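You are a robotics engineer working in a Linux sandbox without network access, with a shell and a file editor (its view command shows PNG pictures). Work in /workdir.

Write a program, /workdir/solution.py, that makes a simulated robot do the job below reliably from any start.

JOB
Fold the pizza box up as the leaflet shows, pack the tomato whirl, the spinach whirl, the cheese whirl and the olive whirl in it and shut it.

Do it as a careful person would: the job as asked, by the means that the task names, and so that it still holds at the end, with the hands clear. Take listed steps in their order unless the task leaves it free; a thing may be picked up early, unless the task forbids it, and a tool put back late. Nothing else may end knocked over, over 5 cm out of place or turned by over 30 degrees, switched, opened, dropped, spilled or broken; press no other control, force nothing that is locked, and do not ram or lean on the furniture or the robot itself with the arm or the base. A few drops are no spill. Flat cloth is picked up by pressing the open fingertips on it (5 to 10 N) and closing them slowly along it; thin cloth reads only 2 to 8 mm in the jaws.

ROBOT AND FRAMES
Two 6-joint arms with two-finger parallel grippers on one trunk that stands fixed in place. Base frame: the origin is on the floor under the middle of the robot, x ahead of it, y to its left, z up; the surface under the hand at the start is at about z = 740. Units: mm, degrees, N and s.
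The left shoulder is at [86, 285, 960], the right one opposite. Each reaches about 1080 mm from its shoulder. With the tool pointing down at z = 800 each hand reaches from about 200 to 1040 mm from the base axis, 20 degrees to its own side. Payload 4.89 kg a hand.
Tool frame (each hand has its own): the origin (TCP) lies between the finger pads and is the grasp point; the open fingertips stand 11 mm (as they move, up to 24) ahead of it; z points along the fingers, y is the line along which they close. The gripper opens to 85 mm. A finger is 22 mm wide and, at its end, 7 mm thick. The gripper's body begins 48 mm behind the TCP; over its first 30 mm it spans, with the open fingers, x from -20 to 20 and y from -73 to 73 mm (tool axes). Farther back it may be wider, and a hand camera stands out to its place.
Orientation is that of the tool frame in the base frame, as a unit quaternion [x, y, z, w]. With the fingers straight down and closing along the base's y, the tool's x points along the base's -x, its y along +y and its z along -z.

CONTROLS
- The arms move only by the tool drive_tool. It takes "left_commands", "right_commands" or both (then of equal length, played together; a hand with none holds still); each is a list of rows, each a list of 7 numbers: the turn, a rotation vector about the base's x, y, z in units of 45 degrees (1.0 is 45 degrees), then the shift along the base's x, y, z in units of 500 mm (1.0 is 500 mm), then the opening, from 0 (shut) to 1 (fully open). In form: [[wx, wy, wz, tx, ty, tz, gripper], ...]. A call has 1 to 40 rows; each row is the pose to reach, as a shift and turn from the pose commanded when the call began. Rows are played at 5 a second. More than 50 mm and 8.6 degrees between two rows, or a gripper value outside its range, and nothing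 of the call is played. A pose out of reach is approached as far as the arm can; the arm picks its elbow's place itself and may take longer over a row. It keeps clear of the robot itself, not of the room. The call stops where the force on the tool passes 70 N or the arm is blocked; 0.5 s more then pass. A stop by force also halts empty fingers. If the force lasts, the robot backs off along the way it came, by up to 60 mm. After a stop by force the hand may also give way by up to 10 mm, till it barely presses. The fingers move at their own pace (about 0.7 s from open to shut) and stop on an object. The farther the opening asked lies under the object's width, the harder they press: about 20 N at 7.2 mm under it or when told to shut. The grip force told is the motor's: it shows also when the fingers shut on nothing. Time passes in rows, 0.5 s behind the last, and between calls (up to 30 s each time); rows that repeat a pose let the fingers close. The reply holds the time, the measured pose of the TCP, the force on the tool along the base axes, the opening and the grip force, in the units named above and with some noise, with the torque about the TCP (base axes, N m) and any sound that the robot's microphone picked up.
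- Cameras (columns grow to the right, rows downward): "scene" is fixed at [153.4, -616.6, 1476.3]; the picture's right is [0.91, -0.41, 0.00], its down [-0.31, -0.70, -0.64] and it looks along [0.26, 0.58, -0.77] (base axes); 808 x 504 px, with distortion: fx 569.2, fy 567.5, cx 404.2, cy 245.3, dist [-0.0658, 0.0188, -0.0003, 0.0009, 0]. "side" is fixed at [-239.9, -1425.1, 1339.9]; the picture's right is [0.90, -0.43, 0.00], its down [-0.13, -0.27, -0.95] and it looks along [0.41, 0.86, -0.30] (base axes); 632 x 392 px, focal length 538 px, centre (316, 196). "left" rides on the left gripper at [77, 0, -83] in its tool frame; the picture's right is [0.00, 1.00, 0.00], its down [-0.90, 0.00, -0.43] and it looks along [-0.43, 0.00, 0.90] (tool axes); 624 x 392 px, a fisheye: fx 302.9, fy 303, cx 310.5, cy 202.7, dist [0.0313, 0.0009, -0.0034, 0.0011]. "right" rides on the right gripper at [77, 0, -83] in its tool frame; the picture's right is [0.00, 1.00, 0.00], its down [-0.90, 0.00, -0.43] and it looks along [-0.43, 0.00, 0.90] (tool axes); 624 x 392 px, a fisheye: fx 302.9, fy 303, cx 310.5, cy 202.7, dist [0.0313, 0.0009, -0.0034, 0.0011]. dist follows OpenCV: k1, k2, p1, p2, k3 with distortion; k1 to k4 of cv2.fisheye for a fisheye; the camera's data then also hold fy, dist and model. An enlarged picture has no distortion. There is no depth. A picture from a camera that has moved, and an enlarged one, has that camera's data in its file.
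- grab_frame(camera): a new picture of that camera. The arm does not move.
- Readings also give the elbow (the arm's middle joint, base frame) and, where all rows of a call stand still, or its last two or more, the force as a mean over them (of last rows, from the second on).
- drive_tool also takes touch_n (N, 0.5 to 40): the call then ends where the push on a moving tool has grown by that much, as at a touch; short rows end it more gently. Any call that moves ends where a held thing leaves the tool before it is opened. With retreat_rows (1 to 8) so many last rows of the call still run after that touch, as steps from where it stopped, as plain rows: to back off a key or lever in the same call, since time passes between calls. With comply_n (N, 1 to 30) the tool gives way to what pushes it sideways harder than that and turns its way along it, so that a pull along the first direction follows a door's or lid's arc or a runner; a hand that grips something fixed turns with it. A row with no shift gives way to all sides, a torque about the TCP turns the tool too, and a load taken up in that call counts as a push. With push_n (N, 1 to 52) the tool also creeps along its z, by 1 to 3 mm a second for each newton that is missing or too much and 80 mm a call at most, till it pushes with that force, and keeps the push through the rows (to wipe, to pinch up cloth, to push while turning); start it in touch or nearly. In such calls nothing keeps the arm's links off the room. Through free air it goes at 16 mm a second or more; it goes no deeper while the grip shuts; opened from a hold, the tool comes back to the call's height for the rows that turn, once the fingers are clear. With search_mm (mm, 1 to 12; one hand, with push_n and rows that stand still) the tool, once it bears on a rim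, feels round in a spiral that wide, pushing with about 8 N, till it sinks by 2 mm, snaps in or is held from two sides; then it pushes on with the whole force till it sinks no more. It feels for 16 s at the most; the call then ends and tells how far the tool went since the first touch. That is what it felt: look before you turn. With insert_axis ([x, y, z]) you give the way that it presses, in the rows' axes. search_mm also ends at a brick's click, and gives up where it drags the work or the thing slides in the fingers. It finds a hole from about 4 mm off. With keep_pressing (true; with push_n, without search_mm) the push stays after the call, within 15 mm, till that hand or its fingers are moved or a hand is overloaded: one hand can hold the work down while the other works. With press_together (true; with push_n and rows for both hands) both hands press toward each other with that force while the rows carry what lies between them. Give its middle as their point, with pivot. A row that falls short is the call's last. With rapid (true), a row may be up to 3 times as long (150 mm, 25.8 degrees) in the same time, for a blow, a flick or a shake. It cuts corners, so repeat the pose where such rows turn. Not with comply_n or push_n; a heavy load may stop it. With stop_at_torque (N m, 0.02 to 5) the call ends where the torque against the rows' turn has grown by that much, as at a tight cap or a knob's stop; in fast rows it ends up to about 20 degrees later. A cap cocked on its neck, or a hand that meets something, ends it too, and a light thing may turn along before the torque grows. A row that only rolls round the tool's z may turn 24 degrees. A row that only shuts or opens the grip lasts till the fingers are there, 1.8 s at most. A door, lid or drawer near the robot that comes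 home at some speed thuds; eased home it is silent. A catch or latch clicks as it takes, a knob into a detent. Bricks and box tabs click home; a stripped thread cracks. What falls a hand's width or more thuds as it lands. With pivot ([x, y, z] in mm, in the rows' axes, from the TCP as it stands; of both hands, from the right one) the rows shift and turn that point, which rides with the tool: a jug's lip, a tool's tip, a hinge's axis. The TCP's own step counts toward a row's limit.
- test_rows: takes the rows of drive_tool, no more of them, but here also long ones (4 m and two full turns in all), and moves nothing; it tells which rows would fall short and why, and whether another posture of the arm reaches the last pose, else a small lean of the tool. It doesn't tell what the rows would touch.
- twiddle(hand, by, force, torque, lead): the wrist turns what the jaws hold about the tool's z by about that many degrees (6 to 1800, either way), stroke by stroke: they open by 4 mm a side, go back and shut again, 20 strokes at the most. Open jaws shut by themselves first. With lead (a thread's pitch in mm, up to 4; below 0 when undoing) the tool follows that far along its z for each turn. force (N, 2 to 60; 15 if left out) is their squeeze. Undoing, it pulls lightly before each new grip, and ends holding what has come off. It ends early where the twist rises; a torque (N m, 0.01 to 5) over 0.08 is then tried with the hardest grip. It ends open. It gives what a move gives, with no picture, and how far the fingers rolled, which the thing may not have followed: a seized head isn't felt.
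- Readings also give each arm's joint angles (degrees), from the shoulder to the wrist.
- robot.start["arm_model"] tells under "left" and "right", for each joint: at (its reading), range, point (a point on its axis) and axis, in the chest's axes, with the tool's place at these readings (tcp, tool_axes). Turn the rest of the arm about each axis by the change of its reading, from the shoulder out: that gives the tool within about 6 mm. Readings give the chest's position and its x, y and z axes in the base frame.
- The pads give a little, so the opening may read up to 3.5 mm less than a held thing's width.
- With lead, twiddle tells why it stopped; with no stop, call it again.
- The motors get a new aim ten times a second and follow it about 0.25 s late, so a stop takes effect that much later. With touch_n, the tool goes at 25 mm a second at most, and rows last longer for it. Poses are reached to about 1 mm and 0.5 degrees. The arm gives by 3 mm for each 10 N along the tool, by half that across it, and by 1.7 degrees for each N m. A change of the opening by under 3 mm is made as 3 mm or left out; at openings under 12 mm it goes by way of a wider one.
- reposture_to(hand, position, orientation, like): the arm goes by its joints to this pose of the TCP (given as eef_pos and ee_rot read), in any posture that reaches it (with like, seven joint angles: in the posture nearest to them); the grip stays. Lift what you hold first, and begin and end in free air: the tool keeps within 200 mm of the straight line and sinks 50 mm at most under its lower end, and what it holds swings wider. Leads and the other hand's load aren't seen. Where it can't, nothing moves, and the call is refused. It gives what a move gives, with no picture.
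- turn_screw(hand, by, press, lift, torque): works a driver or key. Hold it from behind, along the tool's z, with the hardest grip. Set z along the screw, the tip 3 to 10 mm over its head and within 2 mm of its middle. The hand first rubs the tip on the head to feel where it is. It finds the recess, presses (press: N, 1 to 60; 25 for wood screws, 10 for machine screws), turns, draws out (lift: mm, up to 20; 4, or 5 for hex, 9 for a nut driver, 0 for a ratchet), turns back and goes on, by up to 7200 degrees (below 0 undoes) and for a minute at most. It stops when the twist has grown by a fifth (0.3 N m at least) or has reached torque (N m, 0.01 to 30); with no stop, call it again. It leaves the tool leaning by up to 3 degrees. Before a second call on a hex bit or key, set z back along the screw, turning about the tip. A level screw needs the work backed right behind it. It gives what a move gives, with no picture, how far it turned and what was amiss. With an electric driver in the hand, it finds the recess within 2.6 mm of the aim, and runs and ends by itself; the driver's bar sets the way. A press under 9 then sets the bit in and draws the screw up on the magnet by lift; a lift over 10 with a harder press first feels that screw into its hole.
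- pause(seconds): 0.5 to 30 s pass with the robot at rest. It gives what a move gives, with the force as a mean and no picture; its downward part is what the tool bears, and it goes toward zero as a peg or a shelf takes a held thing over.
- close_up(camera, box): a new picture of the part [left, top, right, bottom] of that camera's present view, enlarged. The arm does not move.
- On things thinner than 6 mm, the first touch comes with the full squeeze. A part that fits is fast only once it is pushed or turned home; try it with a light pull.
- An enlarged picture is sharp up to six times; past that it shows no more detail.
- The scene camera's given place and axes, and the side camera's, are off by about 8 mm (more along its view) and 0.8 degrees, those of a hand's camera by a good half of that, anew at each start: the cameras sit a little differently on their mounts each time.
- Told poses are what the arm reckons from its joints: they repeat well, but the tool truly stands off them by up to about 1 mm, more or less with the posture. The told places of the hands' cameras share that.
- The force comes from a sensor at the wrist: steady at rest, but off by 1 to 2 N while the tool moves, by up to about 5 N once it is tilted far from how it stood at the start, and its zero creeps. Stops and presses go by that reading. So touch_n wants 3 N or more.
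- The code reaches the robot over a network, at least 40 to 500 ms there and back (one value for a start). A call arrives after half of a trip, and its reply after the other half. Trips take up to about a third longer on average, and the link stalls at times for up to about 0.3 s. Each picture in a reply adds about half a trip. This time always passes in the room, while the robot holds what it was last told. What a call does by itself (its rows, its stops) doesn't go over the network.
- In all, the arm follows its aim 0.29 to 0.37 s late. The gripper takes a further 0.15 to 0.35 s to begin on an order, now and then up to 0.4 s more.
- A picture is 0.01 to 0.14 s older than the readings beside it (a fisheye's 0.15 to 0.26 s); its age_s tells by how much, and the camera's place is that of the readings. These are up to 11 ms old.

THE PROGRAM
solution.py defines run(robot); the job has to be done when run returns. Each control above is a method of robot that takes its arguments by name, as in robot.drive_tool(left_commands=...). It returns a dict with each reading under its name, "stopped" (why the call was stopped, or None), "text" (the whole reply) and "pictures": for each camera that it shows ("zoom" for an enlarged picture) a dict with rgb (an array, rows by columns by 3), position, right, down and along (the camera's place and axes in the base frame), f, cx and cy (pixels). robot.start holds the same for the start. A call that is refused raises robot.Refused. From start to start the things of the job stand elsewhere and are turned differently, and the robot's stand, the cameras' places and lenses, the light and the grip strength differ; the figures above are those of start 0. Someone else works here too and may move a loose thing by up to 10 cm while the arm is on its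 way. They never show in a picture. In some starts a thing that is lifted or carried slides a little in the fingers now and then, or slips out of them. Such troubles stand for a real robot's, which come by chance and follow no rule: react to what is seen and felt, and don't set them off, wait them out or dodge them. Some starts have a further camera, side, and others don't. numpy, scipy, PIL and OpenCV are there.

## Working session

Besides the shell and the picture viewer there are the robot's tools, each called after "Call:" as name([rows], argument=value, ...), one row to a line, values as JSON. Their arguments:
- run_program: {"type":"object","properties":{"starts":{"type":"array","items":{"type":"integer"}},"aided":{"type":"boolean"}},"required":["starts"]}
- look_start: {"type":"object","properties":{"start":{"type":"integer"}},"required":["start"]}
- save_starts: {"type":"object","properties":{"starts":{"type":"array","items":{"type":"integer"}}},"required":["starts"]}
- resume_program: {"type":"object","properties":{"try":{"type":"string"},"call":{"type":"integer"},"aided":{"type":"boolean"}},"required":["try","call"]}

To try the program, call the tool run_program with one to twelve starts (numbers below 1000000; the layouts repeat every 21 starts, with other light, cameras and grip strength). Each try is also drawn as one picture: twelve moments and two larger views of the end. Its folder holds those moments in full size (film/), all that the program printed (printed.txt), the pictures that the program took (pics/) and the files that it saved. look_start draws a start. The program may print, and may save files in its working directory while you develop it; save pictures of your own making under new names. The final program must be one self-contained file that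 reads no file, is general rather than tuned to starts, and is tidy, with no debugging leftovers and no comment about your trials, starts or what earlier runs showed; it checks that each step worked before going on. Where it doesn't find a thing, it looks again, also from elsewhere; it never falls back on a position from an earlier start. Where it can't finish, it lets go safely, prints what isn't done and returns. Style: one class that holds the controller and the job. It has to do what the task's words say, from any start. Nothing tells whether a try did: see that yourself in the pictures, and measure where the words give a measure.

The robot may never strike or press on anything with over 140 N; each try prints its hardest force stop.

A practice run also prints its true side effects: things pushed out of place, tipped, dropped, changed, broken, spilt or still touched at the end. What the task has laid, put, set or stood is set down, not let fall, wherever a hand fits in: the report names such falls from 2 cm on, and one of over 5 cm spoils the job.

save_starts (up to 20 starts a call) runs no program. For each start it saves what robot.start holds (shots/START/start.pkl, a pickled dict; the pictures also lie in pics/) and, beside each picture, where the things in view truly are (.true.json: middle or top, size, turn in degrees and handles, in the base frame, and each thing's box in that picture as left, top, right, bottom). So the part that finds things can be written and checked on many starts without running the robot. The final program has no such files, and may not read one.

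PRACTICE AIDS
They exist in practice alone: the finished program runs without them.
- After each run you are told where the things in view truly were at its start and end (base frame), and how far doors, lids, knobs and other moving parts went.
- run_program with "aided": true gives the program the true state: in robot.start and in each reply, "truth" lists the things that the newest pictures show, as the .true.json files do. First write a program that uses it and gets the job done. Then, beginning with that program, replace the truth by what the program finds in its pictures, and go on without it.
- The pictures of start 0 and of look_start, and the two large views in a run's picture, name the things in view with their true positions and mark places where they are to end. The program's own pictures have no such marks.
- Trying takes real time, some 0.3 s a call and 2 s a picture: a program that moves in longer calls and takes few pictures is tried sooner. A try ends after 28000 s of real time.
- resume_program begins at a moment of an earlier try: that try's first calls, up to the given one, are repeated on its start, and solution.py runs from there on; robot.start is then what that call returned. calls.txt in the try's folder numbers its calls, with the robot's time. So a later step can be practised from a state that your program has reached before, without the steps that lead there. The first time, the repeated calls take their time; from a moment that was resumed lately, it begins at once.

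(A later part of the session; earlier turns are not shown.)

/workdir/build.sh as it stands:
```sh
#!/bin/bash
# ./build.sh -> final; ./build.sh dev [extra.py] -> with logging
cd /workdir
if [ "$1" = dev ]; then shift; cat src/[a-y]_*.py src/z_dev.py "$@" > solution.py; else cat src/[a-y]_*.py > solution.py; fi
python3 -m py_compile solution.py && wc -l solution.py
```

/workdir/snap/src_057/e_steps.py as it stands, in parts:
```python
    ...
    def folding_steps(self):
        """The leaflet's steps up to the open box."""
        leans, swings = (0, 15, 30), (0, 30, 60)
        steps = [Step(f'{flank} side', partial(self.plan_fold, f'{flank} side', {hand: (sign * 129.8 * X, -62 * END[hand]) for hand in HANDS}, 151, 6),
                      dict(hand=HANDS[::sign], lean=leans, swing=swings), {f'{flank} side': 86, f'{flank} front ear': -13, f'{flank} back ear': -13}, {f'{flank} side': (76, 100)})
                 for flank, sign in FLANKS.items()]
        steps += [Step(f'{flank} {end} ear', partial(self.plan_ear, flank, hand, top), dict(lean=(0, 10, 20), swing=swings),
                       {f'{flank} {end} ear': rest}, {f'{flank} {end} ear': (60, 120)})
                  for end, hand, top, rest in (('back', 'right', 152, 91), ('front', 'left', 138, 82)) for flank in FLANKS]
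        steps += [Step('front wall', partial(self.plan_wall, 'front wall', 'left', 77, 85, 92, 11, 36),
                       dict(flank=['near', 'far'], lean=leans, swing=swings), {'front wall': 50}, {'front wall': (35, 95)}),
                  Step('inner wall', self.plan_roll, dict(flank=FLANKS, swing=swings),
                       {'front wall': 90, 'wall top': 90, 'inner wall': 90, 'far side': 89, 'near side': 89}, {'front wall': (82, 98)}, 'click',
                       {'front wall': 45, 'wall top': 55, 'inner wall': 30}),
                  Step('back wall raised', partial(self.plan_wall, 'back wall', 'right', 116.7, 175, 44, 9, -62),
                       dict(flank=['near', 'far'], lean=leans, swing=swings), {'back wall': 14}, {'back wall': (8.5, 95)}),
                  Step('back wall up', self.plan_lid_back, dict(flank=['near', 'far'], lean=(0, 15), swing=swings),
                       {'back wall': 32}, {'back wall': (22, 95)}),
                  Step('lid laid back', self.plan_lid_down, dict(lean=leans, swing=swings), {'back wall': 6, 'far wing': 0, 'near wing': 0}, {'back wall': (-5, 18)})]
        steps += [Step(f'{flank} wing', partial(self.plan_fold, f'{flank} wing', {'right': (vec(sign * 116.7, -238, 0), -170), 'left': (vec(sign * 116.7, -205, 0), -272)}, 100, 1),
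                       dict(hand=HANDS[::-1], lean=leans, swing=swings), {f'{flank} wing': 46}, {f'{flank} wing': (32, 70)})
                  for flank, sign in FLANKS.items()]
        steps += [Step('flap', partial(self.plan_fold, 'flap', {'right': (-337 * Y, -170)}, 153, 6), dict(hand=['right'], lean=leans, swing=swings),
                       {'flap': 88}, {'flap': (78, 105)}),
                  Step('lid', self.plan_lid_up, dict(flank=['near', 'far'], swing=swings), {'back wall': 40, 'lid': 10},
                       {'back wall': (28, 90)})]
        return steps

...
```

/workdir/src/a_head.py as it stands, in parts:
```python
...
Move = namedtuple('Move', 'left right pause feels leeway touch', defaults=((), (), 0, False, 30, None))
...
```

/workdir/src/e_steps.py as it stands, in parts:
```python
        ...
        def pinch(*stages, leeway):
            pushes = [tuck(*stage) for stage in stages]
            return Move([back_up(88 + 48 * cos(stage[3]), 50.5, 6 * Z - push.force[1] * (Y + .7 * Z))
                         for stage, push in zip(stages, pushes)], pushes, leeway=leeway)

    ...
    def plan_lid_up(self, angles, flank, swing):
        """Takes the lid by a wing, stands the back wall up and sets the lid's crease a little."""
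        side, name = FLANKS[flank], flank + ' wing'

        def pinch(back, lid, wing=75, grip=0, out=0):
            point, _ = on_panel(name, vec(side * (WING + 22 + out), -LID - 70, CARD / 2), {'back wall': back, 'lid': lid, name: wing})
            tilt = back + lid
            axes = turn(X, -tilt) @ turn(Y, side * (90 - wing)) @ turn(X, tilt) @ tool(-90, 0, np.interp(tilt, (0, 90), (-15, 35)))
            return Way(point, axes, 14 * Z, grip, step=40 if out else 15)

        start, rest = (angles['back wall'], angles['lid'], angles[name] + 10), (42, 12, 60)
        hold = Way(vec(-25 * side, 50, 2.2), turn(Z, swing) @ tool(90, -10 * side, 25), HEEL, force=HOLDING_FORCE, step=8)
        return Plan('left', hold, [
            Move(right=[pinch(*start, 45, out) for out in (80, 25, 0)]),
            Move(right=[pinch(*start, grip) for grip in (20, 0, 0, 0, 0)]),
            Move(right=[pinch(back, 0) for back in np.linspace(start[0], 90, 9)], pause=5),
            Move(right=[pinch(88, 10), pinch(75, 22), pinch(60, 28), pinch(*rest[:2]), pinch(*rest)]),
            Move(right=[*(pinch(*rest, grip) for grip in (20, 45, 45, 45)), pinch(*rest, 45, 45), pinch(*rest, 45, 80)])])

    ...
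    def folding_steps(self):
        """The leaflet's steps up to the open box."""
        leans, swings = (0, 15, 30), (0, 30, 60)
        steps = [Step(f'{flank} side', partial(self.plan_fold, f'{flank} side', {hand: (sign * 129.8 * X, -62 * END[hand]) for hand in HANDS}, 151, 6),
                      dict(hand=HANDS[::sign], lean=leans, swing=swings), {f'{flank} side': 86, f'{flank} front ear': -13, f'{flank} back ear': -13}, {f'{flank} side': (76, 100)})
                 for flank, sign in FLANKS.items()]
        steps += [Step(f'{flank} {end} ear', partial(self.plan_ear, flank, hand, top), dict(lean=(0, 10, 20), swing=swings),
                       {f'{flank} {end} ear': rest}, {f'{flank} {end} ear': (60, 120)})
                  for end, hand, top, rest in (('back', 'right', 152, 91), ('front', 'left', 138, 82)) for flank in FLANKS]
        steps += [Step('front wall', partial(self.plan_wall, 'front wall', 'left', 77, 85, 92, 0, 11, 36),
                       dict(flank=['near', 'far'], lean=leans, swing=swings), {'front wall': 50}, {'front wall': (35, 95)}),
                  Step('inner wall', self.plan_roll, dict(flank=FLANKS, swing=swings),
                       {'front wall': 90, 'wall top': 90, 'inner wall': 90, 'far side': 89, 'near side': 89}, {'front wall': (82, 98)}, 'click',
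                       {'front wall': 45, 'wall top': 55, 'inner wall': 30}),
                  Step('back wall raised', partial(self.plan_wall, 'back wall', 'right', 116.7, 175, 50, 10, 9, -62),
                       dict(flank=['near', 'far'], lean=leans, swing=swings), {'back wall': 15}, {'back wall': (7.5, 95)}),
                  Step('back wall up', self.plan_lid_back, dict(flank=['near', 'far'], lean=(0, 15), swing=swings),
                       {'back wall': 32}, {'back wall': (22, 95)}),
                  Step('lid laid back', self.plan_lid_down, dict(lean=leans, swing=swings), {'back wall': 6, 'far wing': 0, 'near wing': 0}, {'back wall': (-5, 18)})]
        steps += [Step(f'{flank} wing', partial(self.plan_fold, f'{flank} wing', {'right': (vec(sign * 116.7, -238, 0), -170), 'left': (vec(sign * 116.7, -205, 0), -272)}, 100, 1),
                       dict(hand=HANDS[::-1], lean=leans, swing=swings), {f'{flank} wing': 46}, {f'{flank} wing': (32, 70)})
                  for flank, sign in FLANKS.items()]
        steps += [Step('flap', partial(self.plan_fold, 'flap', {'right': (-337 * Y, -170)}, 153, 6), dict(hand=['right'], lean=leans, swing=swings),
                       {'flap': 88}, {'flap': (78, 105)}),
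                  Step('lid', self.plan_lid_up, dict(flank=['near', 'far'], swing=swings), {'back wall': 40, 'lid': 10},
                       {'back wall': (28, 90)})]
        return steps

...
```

```bash
cd /workdir; for r in 054_start1 054_start3 054_start7 054_start15 054_start19; do echo "=== $r"; awk '/^STEP lid #/{on=1} /^STEP tomato/{on=0} on' runs/$r/log.txt | sed 's/\[ */[/g; s/  */ /g' | cut -c1-200 | grep -v ' l \['; done; grep -h -o 'g[0-9.]*' runs/057_start*/log.txt | sort | uniq -c | sort -k2 | tail -5
```

```text
=== 054_start1
STEP lid #249 flank=far swing=0 t573
 fit#253 0.96 [404.6 -55.5 -6.2] err [-0.4 0.7 0.4] fw=90/89 wt=91/89 iw=90/90 bw=5/? fla=91/? fs=89/89 ffe=83/90 fbe=91/? fw=51/? ns=90/89 nfe=81/90 nbe=89/93 nw=48/47 t580
 fit#258 0.95 [404.5 -55.8 -6.3] err [-0.7 0.5 0.4] fw=90/89 wt=91/89 iw=90/90 bw=5/? fla=92/? fs=89/89 ffe=83/90 fbe=91/96 fw=50/? ns=91/89 nfe=81/90 nbe=89/93 nw=48/? t587
 #260 r [0.3 -0.2 -0.4] [1.2 0.8 2.4] o44.9 g0.1 fla=92 [-1.3 0.5 0.2]
 #261 r [0.4 -0.2 -0.3] [2.1 1.1 1.6] o3.2 g17.1 fw=60 [-1.4 0.2 -0. ]
 #263 r [1. -0.5 1. ] [-1.4 -3.2 3.2] o2.8 g16.6 fbe=96 fw=75 [-1.5 0.3 0.2]
 #264 r [0.9 1.1 -0.4] [-0.7 3.7 -1.5] o3.2 g16.9 lid=15 fs=89 fw=60 [-1.5 0.2 0.2]
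 #265 r [0.2 0.3 -0.4] [-1.5 0.4 0.9] o44.9 g0.0 fw=55 nbe=93 [-1.5 0.2 0.2]
 fit#268 0.95 [405.1 -55.7 -6.3] err [-1. 0.4 0.2] fw=90/89 wt=91/89 iw=90/90 bw=40/? lid=10/10 fla=92/91 fs=89/? ffe=83/90 fbe=91/? fw=50/55 ns=91/89 nfe=81/90 nbe=89/? nw=47/47 t615
=== 054_start3
STEP lid #198 flank=near swing=0 t488
 fit#201 0.96 [648.6 -56.7 2.2] err [-0. 0.9 -0.2] fw=90/89 wt=95/91 iw=93/88 bw=5/? fla=92/? fs=91/89 ffe=84/90 fbe=90/94 fw=44/? ns=89/89 nfe=85/90 nbe=91/? nw=48/46 t494
 fit#206 0.96 [648.9 -56.9 2.2] err [0.2 0.7 -0.3] fw=91/89 wt=95/91 iw=93/88 bw=5/? fla=92/? fs=92/89 ffe=84/90 fbe=90/94 fw=44/? ns=89/89 nfe=85/90 nbe=91/98 nw=48/? t501
 #208 r [0.8 -0.1 -0.3] [-1.2 0.7 0.5] o44.8 g0.1 fla=91 [-0.1 0.7 -0.3]
 #209 r [1. -0. -0.1] [-1.2 0.6 0.1] o2.8 g29.2 nw=58 [-0.1 0.7 -0.3]
 #211 r [0.1 -2.3 1. ] [-0.4 -4.1 1. ] o3.2 g29.8 lid=-4 nbe=100 nw=75 [-0.3 -0.1 0.2]
 #212 r [0.3 1.3 -0.9] [2. 6.3 -3.3] o3.2 g29.8 lid=20 ns=89 nbe=98 nw=60 [-0.5 0.5 -0.2]
 #213 r [0.2 0.5 -0.1] [0.9 0.9 -0.8] o45.2 g0.1 fbe=95 nw=56 [-0.5 0.5 -0.2]
 fit#216 0.95 [649.9 -56.5 2.4] err [0.2 0.9 -0.1] fw=91/89 wt=95/91 iw=93/88 bw=39/? lid=13/10 fla=92/91 fs=92/89 ffe=84/90 fbe=90/? fw=44/? ns=89/89 nfe=85/90 nbe=91/? nw=55/56 t533
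=== 054_start7
STEP lid #233 flank=far swing=0 t578
 fit#236 0.96 [579.3 -292.9 -39.9] err [-1. 0.7 0.1] fw=89/89 wt=96/90 iw=92/89 bw=6/? fla=91/? fs=89/89 ffe=86/90 fbe=95/? fw=45/? ns=91/89 nfe=85/90 nbe=92/95 nw=43/42 t583
 fit#241 0.95 [579.6 -293.5 -40. ] err [-1. 0.1 -0. ] fw=88/89 wt=96/90 iw=92/89 bw=5/? fla=91/? fs=90/89 ffe=86/90 fbe=95/94 fw=45/? ns=91/89 nfe=85/90 nbe=92/95 nw=42/? t591
 #243 r [0.6 -0.3 0.5] [-0.3 0.9 1.2] o44.8 g0.0 fla=91 [-1. 0.1 -0. ]
 #244 r [0.3 -0.3 0.2] [-1.2 1.7 1.3] o2.9 g28.4 fw=55 [-1.2 0.1 0.1]
 #246 r [0.5 -1.6 1.7] [1. -4. 1.5] o2.9 g28.7 fbe=94 fw=75 [-1.6 -0.2 0.1]
 #247 r [-0.3 0.7 0. ] [-1.2 4.6 -1.4] o3.2 g28.6 lid=18 fw=60 [-1.6 -0.2 0.1]
 #248 r [-0.2 -0.3 0.3] [-0.9 0.7 0. ] o45.1 g0.2 fs=89 fw=56 nbe=95 [-1.7 -0.2 0.1]
 fit#251 0.92 [580.6 -292.8 -40. ] err [-0.6 0.4 0.1] fw=89/89 wt=96/90 iw=92/89 bw=37/? lid=12/11 fla=91/90 fs=90/? ffe=86/90 fbe=95/? fw=45/56 ns=92/89 nfe=85/90 nbe=92/? nw=42/42 t620
=== 054_start15
STEP lid #199 flank=near swing=0 t556
 fit#202 0.96 [756. -62.9 -0.4] err [0.4 0.7 -0.1] fw=90/89 wt=91/91 iw=90/88 bw=5/? fla=93/? fs=91/89 ffe=80/90 fbe=91/96 fw=48/? ns=89/89 nfe=81/90 nbe=91/? nw=47/46 t563
 fit#207 0.95 [755.9 -63.1 -0.5] err [0.3 0.5 -0.1] fw=90/89 wt=91/91 iw=90/88 bw=5/? fla=94/? fs=91/89 ffe=80/90 fbe=91/96 fw=48/? ns=88/89 nfe=80/90 nbe=91/95 nw=48/? t572
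 #209 r [0.1 0.3 -0.1] [0.6 1.1 -1.8] o45.6 g0.1 [0.3 0.5 -0.1]
 #210 r [0.4 0.2 -0.4] [0.3 2.9 -1.8] o2.9 g29.8 nw=58 [0.3 0.5 -0.1]
 #212 r [-0.2 -1.9 0.7] [0.7 -6. 1.5] o2.9 g29.9 fla=93 nw=75 [0.1 0.1 0.2]
 #213 r [-0.1 1. -1.5] [1.3 2.9 -2.1] o3.2 g29.8 lid=20 ns=89 nw=60 [0.1 0.3 0.1]
 #214 r [0.1 0.1 -0.8] [0.4 -0.2 -1. ] o44.8 g0.0 fbe=96 nw=56 [0.1 0.3 0.1]
 fit#217 0.95 [756.5 -62.5 -0.3] err [0.2 0.9 0.1] fw=90/89 wt=91/91 iw=90/88 bw=40/? lid=12/11 fla=94/93 fs=91/89 ffe=80/90 fbe=91/? fw=48/? ns=88/89 nfe=80/90 nbe=91/? nw=55/56 t605
=== 054_start19
STEP lid #233 flank=near swing=0 t514
 fit#236 0.97 [698.1 4.9 4.3] err [0.1 0.4 -0.3] fw=89/89 wt=91/89 iw=90/90 bw=5/? fla=91/? fs=91/89 ffe=85/90 fbe=92/92 fw=46/? ns=89/89 nfe=79/90 nbe=91/? nw=49/47 t519
 fit#241 0.95 [697.6 4.5 4.4] err [-0.4 0. -0.2] fw=89/89 wt=91/89 iw=90/90 bw=5/? fla=92/? fs=91/89 ffe=85/90 fbe=92/92 fw=46/? ns=89/89 nfe=78/90 nbe=91/96 nw=49/? t526
 #243 r [0.9 -0.2 -0.5] [0.7 0. 1. ] o45.3 g0.0 fla=91 [-0.4 -0.2 -0.2]
 #244 r [0.9 -0.2 -0.8] [2.6 -1.6 1.8] o2.7 g18.7 nw=58 [-0.4 -0.2 -0.2]
 #246 r [1.1 -1.3 1.2] [0.9 -0.8 1.7] o2.7 g19.1 nbe=96 nw=75 [-0.4 -0.5 0.3]
 #247 r [0.9 0.3 -1.4] [3.1 5. -1.3] o3.3 g18.6 lid=17 ns=89 nw=60 [-0.5 -0.4 0.2]
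 #248 r [0.3 -0.4 -0.6] [1.1 2. 1.1] o44.7 g0.0 fbe=92 nw=56 [-0.7 -0.4 0.1]
 fit#251 0.95 [698.1 6. 4.3] err [-0.2 1.1 0.1] fw=89/89 wt=91/89 iw=90/90 bw=38/? lid=12/11 fla=92/91 fs=90/89 ffe=85/90 fbe=92/? fw=46/? ns=88/89 nfe=79/90 nbe=91/? nw=55/56 t554
    207 g
```

```bash
cd /workdir; for r in 054_start1 054_start3 054_start7 054_start15 054_start19; do echo "=== $r"; awk '/^STEP wings in/{on=1} on' runs/$r/log.txt | sed 's/\[ */[/g; s/  */ /g' | cut -c1-200 ; done
```

```text
=== 054_start1
STEP wings in #329 far=right lean=12 splay=15 t738
 fit#332 0.95 [407. -54.8 -6.5] err [1.9 0.2 -0.3] fw=91/? wt=90/? iw=90/? bw=37/39 lid=14/10 fla=88/91 fs=90/89 ffe=84/? fbe=91/96 fw=56/55 ns=90/89 nfe=85/90 nbe=89/93 nw=49/47 t743
 #333 l [0.5 0.6 0.5] [-0.1 -1. 1.2] r [0.3 -0.5 -0.3] [0.5 0.4 1.1] [1.9 0.2 -0.3]
 #334 l [0.9 1.6 -0.1] [-6.6 -0.4 1. ] r [0.6 -0.2 -0. ] [7.8 -0.3 2. ] fw=95 nw=105 [3. 1. -0.5]
 #335 l [1.4 1.3 0.3] [-4.4 -0.6 2.1] r [-0.9 -0.1 0.2] [4.3 0.5 2.6] wt=89 lid=38 fw=88 nw=111 [4. -6.1 -1.9]
 #336 l [1.6 1.6 0.4] [-4.9 -0.5 1.5] r [-0.9 -0.2 0.3] [4.2 0.1 2.9] iw=90 lid=61 ffe=90 fw=92 nw=106 [1.7 -0.8 -3.7]
 #337 l [-0.2 0.9 0. ] [-0.5 -1.1 1.1] r [0.2 -0. -0.1] [-0.1 0.5 0.5] fbe=96 fw=87 nw=87 [-3. -0.1 -3.3]
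 fit#340 0.96 [410. -54.6 -3.2] err [-0.1 0.1 0.1] fw=90/89 wt=90/89 iw=90/90 bw=90/? lid=61/60 fla=88/91 fs=91/? ffe=84/90 fbe=91/? fw=88/87 ns=90/89 nfe=85/90 nbe=89/? nw=88/87 t767
STEP lid shut #340 lean=0 t767
 fit#343 0.82 [409.9 -54.1 -3.3] err [-0.1 0.5 0. ] fw=87/89 wt=90/89 iw=90/90 bw=90/91 lid=61/60 fla=88/91 fs=90/? ffe=84/90 fbe=91/? fw=88/87 ns=90/? nfe=85/90 nbe=89/? nw=89/87 t772
 #344 l [-0.5 1.6 -2. ] [-1.6 -0.3 9.1] r [-0.4 -0.1 -0.5] [0.9 0.5 1.1] ns=89 [-0.3 0.5 -0.1]
 #345 r [-0. -0.1 -0.2] [0.6 -1.2 3.5] lid=81 fla=97 fs=89 [-0. 0.5 -0.1]
 #346 l [0.2 0.5 -0.2] [-0.3 -1.1 0.2] bw=91 ns=89 [-0.1 0.5 -0.1]
 #348 r [-0.3 -0.3 -2.3] [2. -1.1 9.7] lid=92 fla=91 [-0.1 0.5 -0.1]
 #349 r [0. -0.1 0.1] [0.9 0.6 0.4] ffe=90 nfe=90 [-0. 0.5 -0.1]
 fit#352 0.98 [409.2 -54.8 -3.3] err [-0.8 -0.1 -0. ] fw=89/89 wt=90/89 iw=90/90 bw=89/90 lid=88/92 fla=88/91 fs=90/? ffe=84/90 fbe=91/96 fw=88/? ns=92/? nfe=84/90 nbe=89/93 nw=85/? t796
The box is folded, packed and shut.
=== 054_start3
STEP wings in #303 far=right lean=12 splay=15 t712
 fit#306 0.91 [648.5 -54.9 2.4] err [0.8 1.2 -0.4] fw=91/? wt=94/? iw=95/? bw=37/40 lid=13/10 fla=92/91 fs=91/89 ffe=87/? fbe=89/95 fw=41/40 ns=88/89 nfe=85/90 nbe=91/98 nw=57/56 t717
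 #307 l [0. 0.5 0.8] [-0.8 -0.1 -0.3] r [-0.5 -0.7 0.9] [-1.8 0.5 0.1] [0.8 1.2 -0.4]
 #308 l [0. -0.1 0.5] [-8. -0.1 -0.5] r [-0.6 -0.3 0.9] [5.6 0.6 0.4] fw=95 nw=104 [0.1 1.7 0.6]
 #309 l [0.8 0.3 1.5] [-5.2 0.3 0.3] r [-1.2 -0.7 1.1] [4.2 0. 0.9] wt=91 lid=41 [2.5 -6.9 -0.4]
 #310 l [1.2 0.2 1. ] [-4.9 1.2 0.3] r [-1. -0.1 1.2] [2.8 -0. 1.3] iw=88 lid=65 ffe=90 [2.1 -2.3 -0.8]
 #311 l [-0.6 0.6 0.6] [0. 0.4 -0.6] r [-0.6 -0.4 0.8] [-1.7 0.4 -0.6] fbe=94 fw=87 nw=87 [-0.2 -2.3 -0.8]
 fit#314 0.95 [647.8 -52.8 3. ] err [-0.9 -0.1 -0.1] fw=91/89 wt=94/91 iw=94/88 bw=87/? lid=64/64 fla=92/91 fs=90/? ffe=87/90 fbe=89/? fw=89/87 ns=90/89 nfe=85/90 nbe=91/? nw=88/87 t742
STEP lid shut #314 lean=0 t742
 fit#317 0.84 [647.4 -52.6 2.8] err [-1.3 0.1 -0.1] fw=89/89 wt=93/91 iw=94/88 bw=87/88 lid=65/64 fla=92/91 fs=89/? ffe=86/90 fbe=89/? fw=88/87 ns=90/? nfe=85/90 nbe=91/? nw=89/87 t747
 #318 l [-1. 0.4 -0.7] [-4.4 -0.1 10.5] r [-0.2 -0.4 0.9] [-1.7 0.1 0.7] ns=89 [-1.3 0.1 -0.2]
 #319 r [-0.4 -1. 0.7] [-1.1 -0.9 3.4] lid=81 fla=100 [-1.3 0.1 -0.2]
 #320 l [0.1 0.7 0.5] [-2.1 -0.5 -0.8] bw=91 fla=96 fs=89 [-1.2 0. -0.2]
 #322 r [-0.8 -1.1 -2.3] [-0.1 0.8 7.6] lid=92 fla=91 [-1. 0.2 -0.1]
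 #323 r [-0.3 -0.7 0.1] [-1.7 0.6 -0.3] ffe=90 nfe=90 [-0.9 0.2 -0.1]
 fit#326 0.96 [646.6 -52.7 2.7] err [-1.7 -0.1 -0.3] fw=88/89 wt=94/91 iw=94/88 bw=88/91 lid=88/92 fla=92/91 fs=89/? ffe=86/90 fbe=89/94 fw=88/? ns=92/? nfe=85/90 nbe=91/98 nw=87/? t771
The box is folded, packed and shut.
=== 054_start7
STEP wings in #312 far=right lean=12 splay=15 t747
 fit#315 0.97 [580.8 -293.4 -40.4] err [1. -1.3 -0.8] fw=91/? wt=96/? iw=93/? bw=38/39 lid=11/11 fla=91/90 fs=90/89 ffe=82/? fbe=94/94 fw=56/56 ns=90/89 nfe=82/90 nbe=92/95 nw=39/42 t754
 #316 l [-0.1 -0.5 -0.1] [0.6 -0.8 0. ] r [-0. 0.6 -0.1] [-0.5 0.8 0.5] [1. -1.3 -0.8]
 #317 l [0.1 -0.4 -0.3] [-5.6 -0.3 0.1] r [-0.6 0.6 0.2] [6.3 0.2 0.4] fw=97 nw=102 [3.9 -3.9 -1.2]
 #318 l [0.6 -0.2 0.9] [-3.1 -1. 0.5] r [-1.6 0.4 0.6] [3. 0.8 2. ] wt=90 lid=36 fw=89 nw=108 [1.8 -6.7 -2.1]
 #319 l [1.1 -0.1 0.8] [-4. -0.8 -0.3] r [-1.2 -0.2 0.6] [3.1 0.9 2.3] iw=90 lid=58 ffe=90 fw=92 nw=104 [1.8 -1.7 -4.1]
 #320 l [-0.2 -0.4 0. ] [0.7 -1.1 -0.6] r [0.2 0.1 0.4] [-0.3 0.3 0. ] fbe=94 fw=87 nw=87 [-1.5 1.3 -3.9]
 fit#323 0.98 [581.8 -295.4 -37. ] err [-0.4 -0.7 -0.4] fw=89/89 wt=96/90 iw=93/90 bw=90/? lid=58/58 fla=91/90 fs=90/? ffe=86/90 fbe=94/? fw=86/87 ns=89/89 nfe=86/90 nbe=92/? nw=82/87 t779
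STEP lid shut #323 lean=0 t779
 fit#326 0.95 [581.5 -294.5 -37.1] err [-0.9 0.1 -0.6] fw=87/89 wt=96/90 iw=93/90 bw=89/91 lid=60/58 fla=91/90 fs=89/? ffe=86/90 fbe=94/? fw=87/87 ns=90/? nfe=86/90 nbe=92/? nw=84/87 t785
 #327 l [-1.1 0.1 -1. ] [1.8 -0.5 9.8] r [0.1 0.1 0.1] [-0.2 1. 0.8] ns=89 [-0.8 0.1 -0.5]
 #328 r [-0.3 -0.3 -0.2] [-0.2 -1.8 4. ] lid=81 fla=105 [-0.8 0.1 -0.5]
 #329 l [-0.4 -0.4 -0.1] [0.4 -0.6 -0.7] bw=91 fla=96 fs=89 [-0.9 -0.1 -0.6]
 #331 r [-0.1 -0.3 -2.4] [0.5 -0.7 8.3] lid=92 fla=91 [-0.9 -0.1 -0.6]
 #332 r [-0.2 -0.4 -0.1] [-0.1 0.8 0.2] ffe=90 nfe=90 [-0.8 -0.2 -0.5]
 fit#335 0.98 [581.6 -295.1 -37. ] err [-0.7 -0.8 -0.5] fw=88/89 wt=96/90 iw=93/90 bw=89/91 lid=94/92 fla=91/91 fs=91/? ffe=85/? fbe=94/94 fw=87/? ns=91/? nfe=86/90 nbe=92/94 nw=84/88 t810
The box is folded, packed and shut.
=== 054_start15
STEP wings in #288 far=right lean=46 splay=15 t764
 fit#291 0.95 [755.5 -62.5 -0.6] err [1.1 -0.1 -0.3] fw=92/? wt=88/? iw=90/? bw=38/40 lid=13/11 fla=94/92 fs=92/89 ffe=85/? fbe=91/96 fw=46/45 ns=89/89 nfe=86/90 nbe=91/95 nw=58/56 t770
 #292 l [-0.6 0.2 0.1] [0.7 3. 0. ] r [1. 0.4 -0.3] [0.9 1. -0.5] [1.1 -0.1 -0.3]
 #293 l [0.4 1.2 -0.2] [-5.2 3.4 0.5] r [0.1 -0.6 -0.1] [6. 1.6 -1.4] fw=90 nw=108 [2.7 -0.4 0. ]
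 #294 l [0.5 0.9 0. ] [-2.9 3.2 1.1] r [-0.6 -0.1 0.7] [3.5 0.7 0.4] wt=91 iw=88 lid=33 fw=86 [6.1 -3.8 -1.6]
 #295 l [0.5 1.5 -0.3] [-2. 2.6 -0.2] r [-0.7 -0.1 -0.1] [3.6 0.6 1.4] lid=60 ffe=90 [4.8 -2.8 -2.3]
 #296 l [-1.2 0.6 -0.1] [0.8 2.8 -0.2] r [0.4 0.6 -0.1] [0.7 1.3 -1. ] fbe=96 nw=87 [-1.2 -2.5 -2. ]
 fit#299 0.95 [757.1 -59.3 1.6] err [0.2 0.5 0.2] fw=92/89 wt=88/91 iw=90/88 bw=90/? lid=60/59 fla=94/92 fs=91/? ffe=85/90 fbe=91/? fw=89/87 ns=89/89 nfe=86/90 nbe=91/? nw=89/87 t797
STEP lid shut #299 lean=0 t797
 fit#302 0.86 [756.4 -59.6 1.5] err [-0.6 0.1 0.2] fw=90/89 wt=88/91 iw=90/88 bw=90/91 lid=60/59 fla=94/92 fs=90/? ffe=84/90 fbe=91/? fw=89/87 ns=90/? nfe=86/90 nbe=91/? nw=89/87 t803
 #303 l [-1.1 1.1 -1.4] [0.6 1. 9.7] r [0.8 0.1 -0.3] [-0.4 0.4 -0.7] ns=89 [-0.4 0.3 0.1]
 #304 r [0. -0.2 -1.2] [0.8 -1.2 2. ] lid=82 fla=97 [-0.4 0.3 0.1]
 #305 l [-0.6 0.8 -0.5] [0.1 0.8 -0.2] bw=91 fs=89 [-0.4 0.2 0.1]
 #307 r [0.3 -0.4 -2.6] [1.1 0.6 9.3] lid=92 fla=92 [-0.4 0.2 0.1]
 #308 r [0.4 -0.2 -0.9] [-0.3 0.1 -1.1] ffe=90 nfe=90 [-0.3 0.2 0.3]
 fit#311 0.98 [756.5 -59.2 1.5] err [-0.5 0.5 0.2] fw=89/89 wt=88/91 iw=90/88 bw=89/91 lid=88/92 fla=94/92 fs=90/? ffe=85/90 fbe=91/96 fw=89/? ns=90/? nfe=86/90 nbe=91/95 nw=89/? t830
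The box is folded, packed and shut.
=== 054_start19
STEP wings in #399 far=right lean=46 splay=15 t808
 fit#402 0.97 [699.1 6.7 3.9] err [2. 1.4 -0.7] fw=92/? wt=89/? iw=90/? bw=38/40 lid=13/11 fla=89/91 fs=93/89 ffe=84/? fbe=93/92 fw=46/44 ns=86/89 nfe=86/90 nbe=91/96 nw=52/56 t813
 #403 l [0.2 0.3 0.5] [1.5 -1.6 0.8] r [-0.2 1.1 -0.7] [-0.3 -3.8 1. ] [2. 1.4 -0.7]
 #404 l [1. 0.3 -0.2] [-3.8 -1.3 -0.4] r [-0.5 0.1 -0.7] [5.9 -3.8 1.7] fw=90 nw=109 [4.7 1.6 -0.4]
 #405 l [1. 0.6 0.6] [-2.2 -1.8 0.7] r [-0.8 -0.4 -0.1] [2.1 -4.2 2.9] wt=89 iw=90 lid=33 fw=83 nw=113 [8.1 -2.6 -2.8]
 #406 l [1.2 1. 1. ] [-1.6 -1.7 0.1] r [-1.2 0.2 -0.6] [2.1 -4.9 2. ] lid=60 ffe=90 fw=87 nw=110 [5.1 -2. -4.2]
 #407 l [-0.2 0.3 0. ] [0.8 -2.2 0.7] r [-0.9 0.8 -1.1] [-0.8 -3.3 0.7] fbe=92 nw=87 [-1.9 -2.3 -3.8]
 fit#410 0.97 [700.3 9.3 7.3] err [-0.6 0.2 -0.6] fw=90/89 wt=89/89 iw=90/90 bw=91/? lid=59/58 fla=89/91 fs=92/? ffe=84/90 fbe=93/? fw=88/87 ns=90/89 nfe=86/90 nbe=91/? nw=84/87 t836
STEP lid shut #410 lean=0 t836
 fit#413 0.85 [699.1 9.1 7.2] err [-1.6 0.1 -0.4] fw=88/89 wt=89/89 iw=90/90 bw=89/90 lid=60/58 fla=89/91 fs=90/? ffe=84/90 fbe=93/? fw=87/87 ns=91/? nfe=86/90 nbe=91/? nw=85/87 t840
 #414 l [-0.7 0.5 -1.4] [-0.1 -1.2 9.5] r [-0.3 1. -0.5] [-0.2 -1.3 0.6] ns=89 [-1.8 -0.1 -0.7]
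 #415 r [-0.6 -0.1 -0.8] [-1.1 -3.1 4.5] lid=82 fla=100 [-2. 0.1 -0.3]
 #416 l [-0.4 0.2 0. ] [0.2 -0.8 0.1] bw=91 fla=95 fs=89 [-1.9 -0.1 -0.2]
 #418 r [-0.8 0.3 -2.6] [1.4 -0.1 9.8] lid=92 fla=91 nfe=90 [-2. -0.2 -0.2]
 #419 r [0. 0.8 -0.6] [0.1 -1.4 -0.5] ffe=90 [-1.8 -0. -0. ]
 fit#422 0.98 [700.2 9.6 7.2] err [-0.8 0.6 -0.1] fw=90/89 wt=89/89 iw=90/90 bw=89/90 lid=88/92 fla=89/91 fs=92/? ffe=86/90 fbe=93/92 fw=87/? ns=90/? nfe=86/90 nbe=91/96 nw=84/? t864
The box is folded, packed and shut.
```

```bash
cd /workdir; python3 - <<'E'
import re
p='src/e_steps.py'; s=open(p).read()
old="""        start, rest = (angles['back wall'], angles['lid'], angles[name] + 10), (42, 12, 60)
"""
new="""        start, rest = (angles['back wall'], angles['lid']), (42, 12, 60)
"""
assert old in s; s=s.replace(old,new)
old="""            Move(right=[pinch(*start, 45, out) for out in (80, 25, 0)]),
            Move(right=[pinch(*start, grip) for grip in (20, 0, 0, 0, 0)]),
"""
new="""            Move(right=[*(pinch(*start, angles[name] + 12, 38, out) for out in (80, 30, 11)), pinch(*start, 68, 38)]),
            Move(right=[pinch(*start, 68, grip) for grip in (20, 0, 0, 0, 0)]),
"""
assert old in s; s=s.replace(old,new)
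s=s.replace("{'back wall': (7.5, 95)}","{'back wall': (8.5, 95)}")
open(p,'w').write(s)
E
./build.sh dev; mkdir -p snap/src_059; cp src/*.py snap/src_059/
```

```text
1341 solution.py
```

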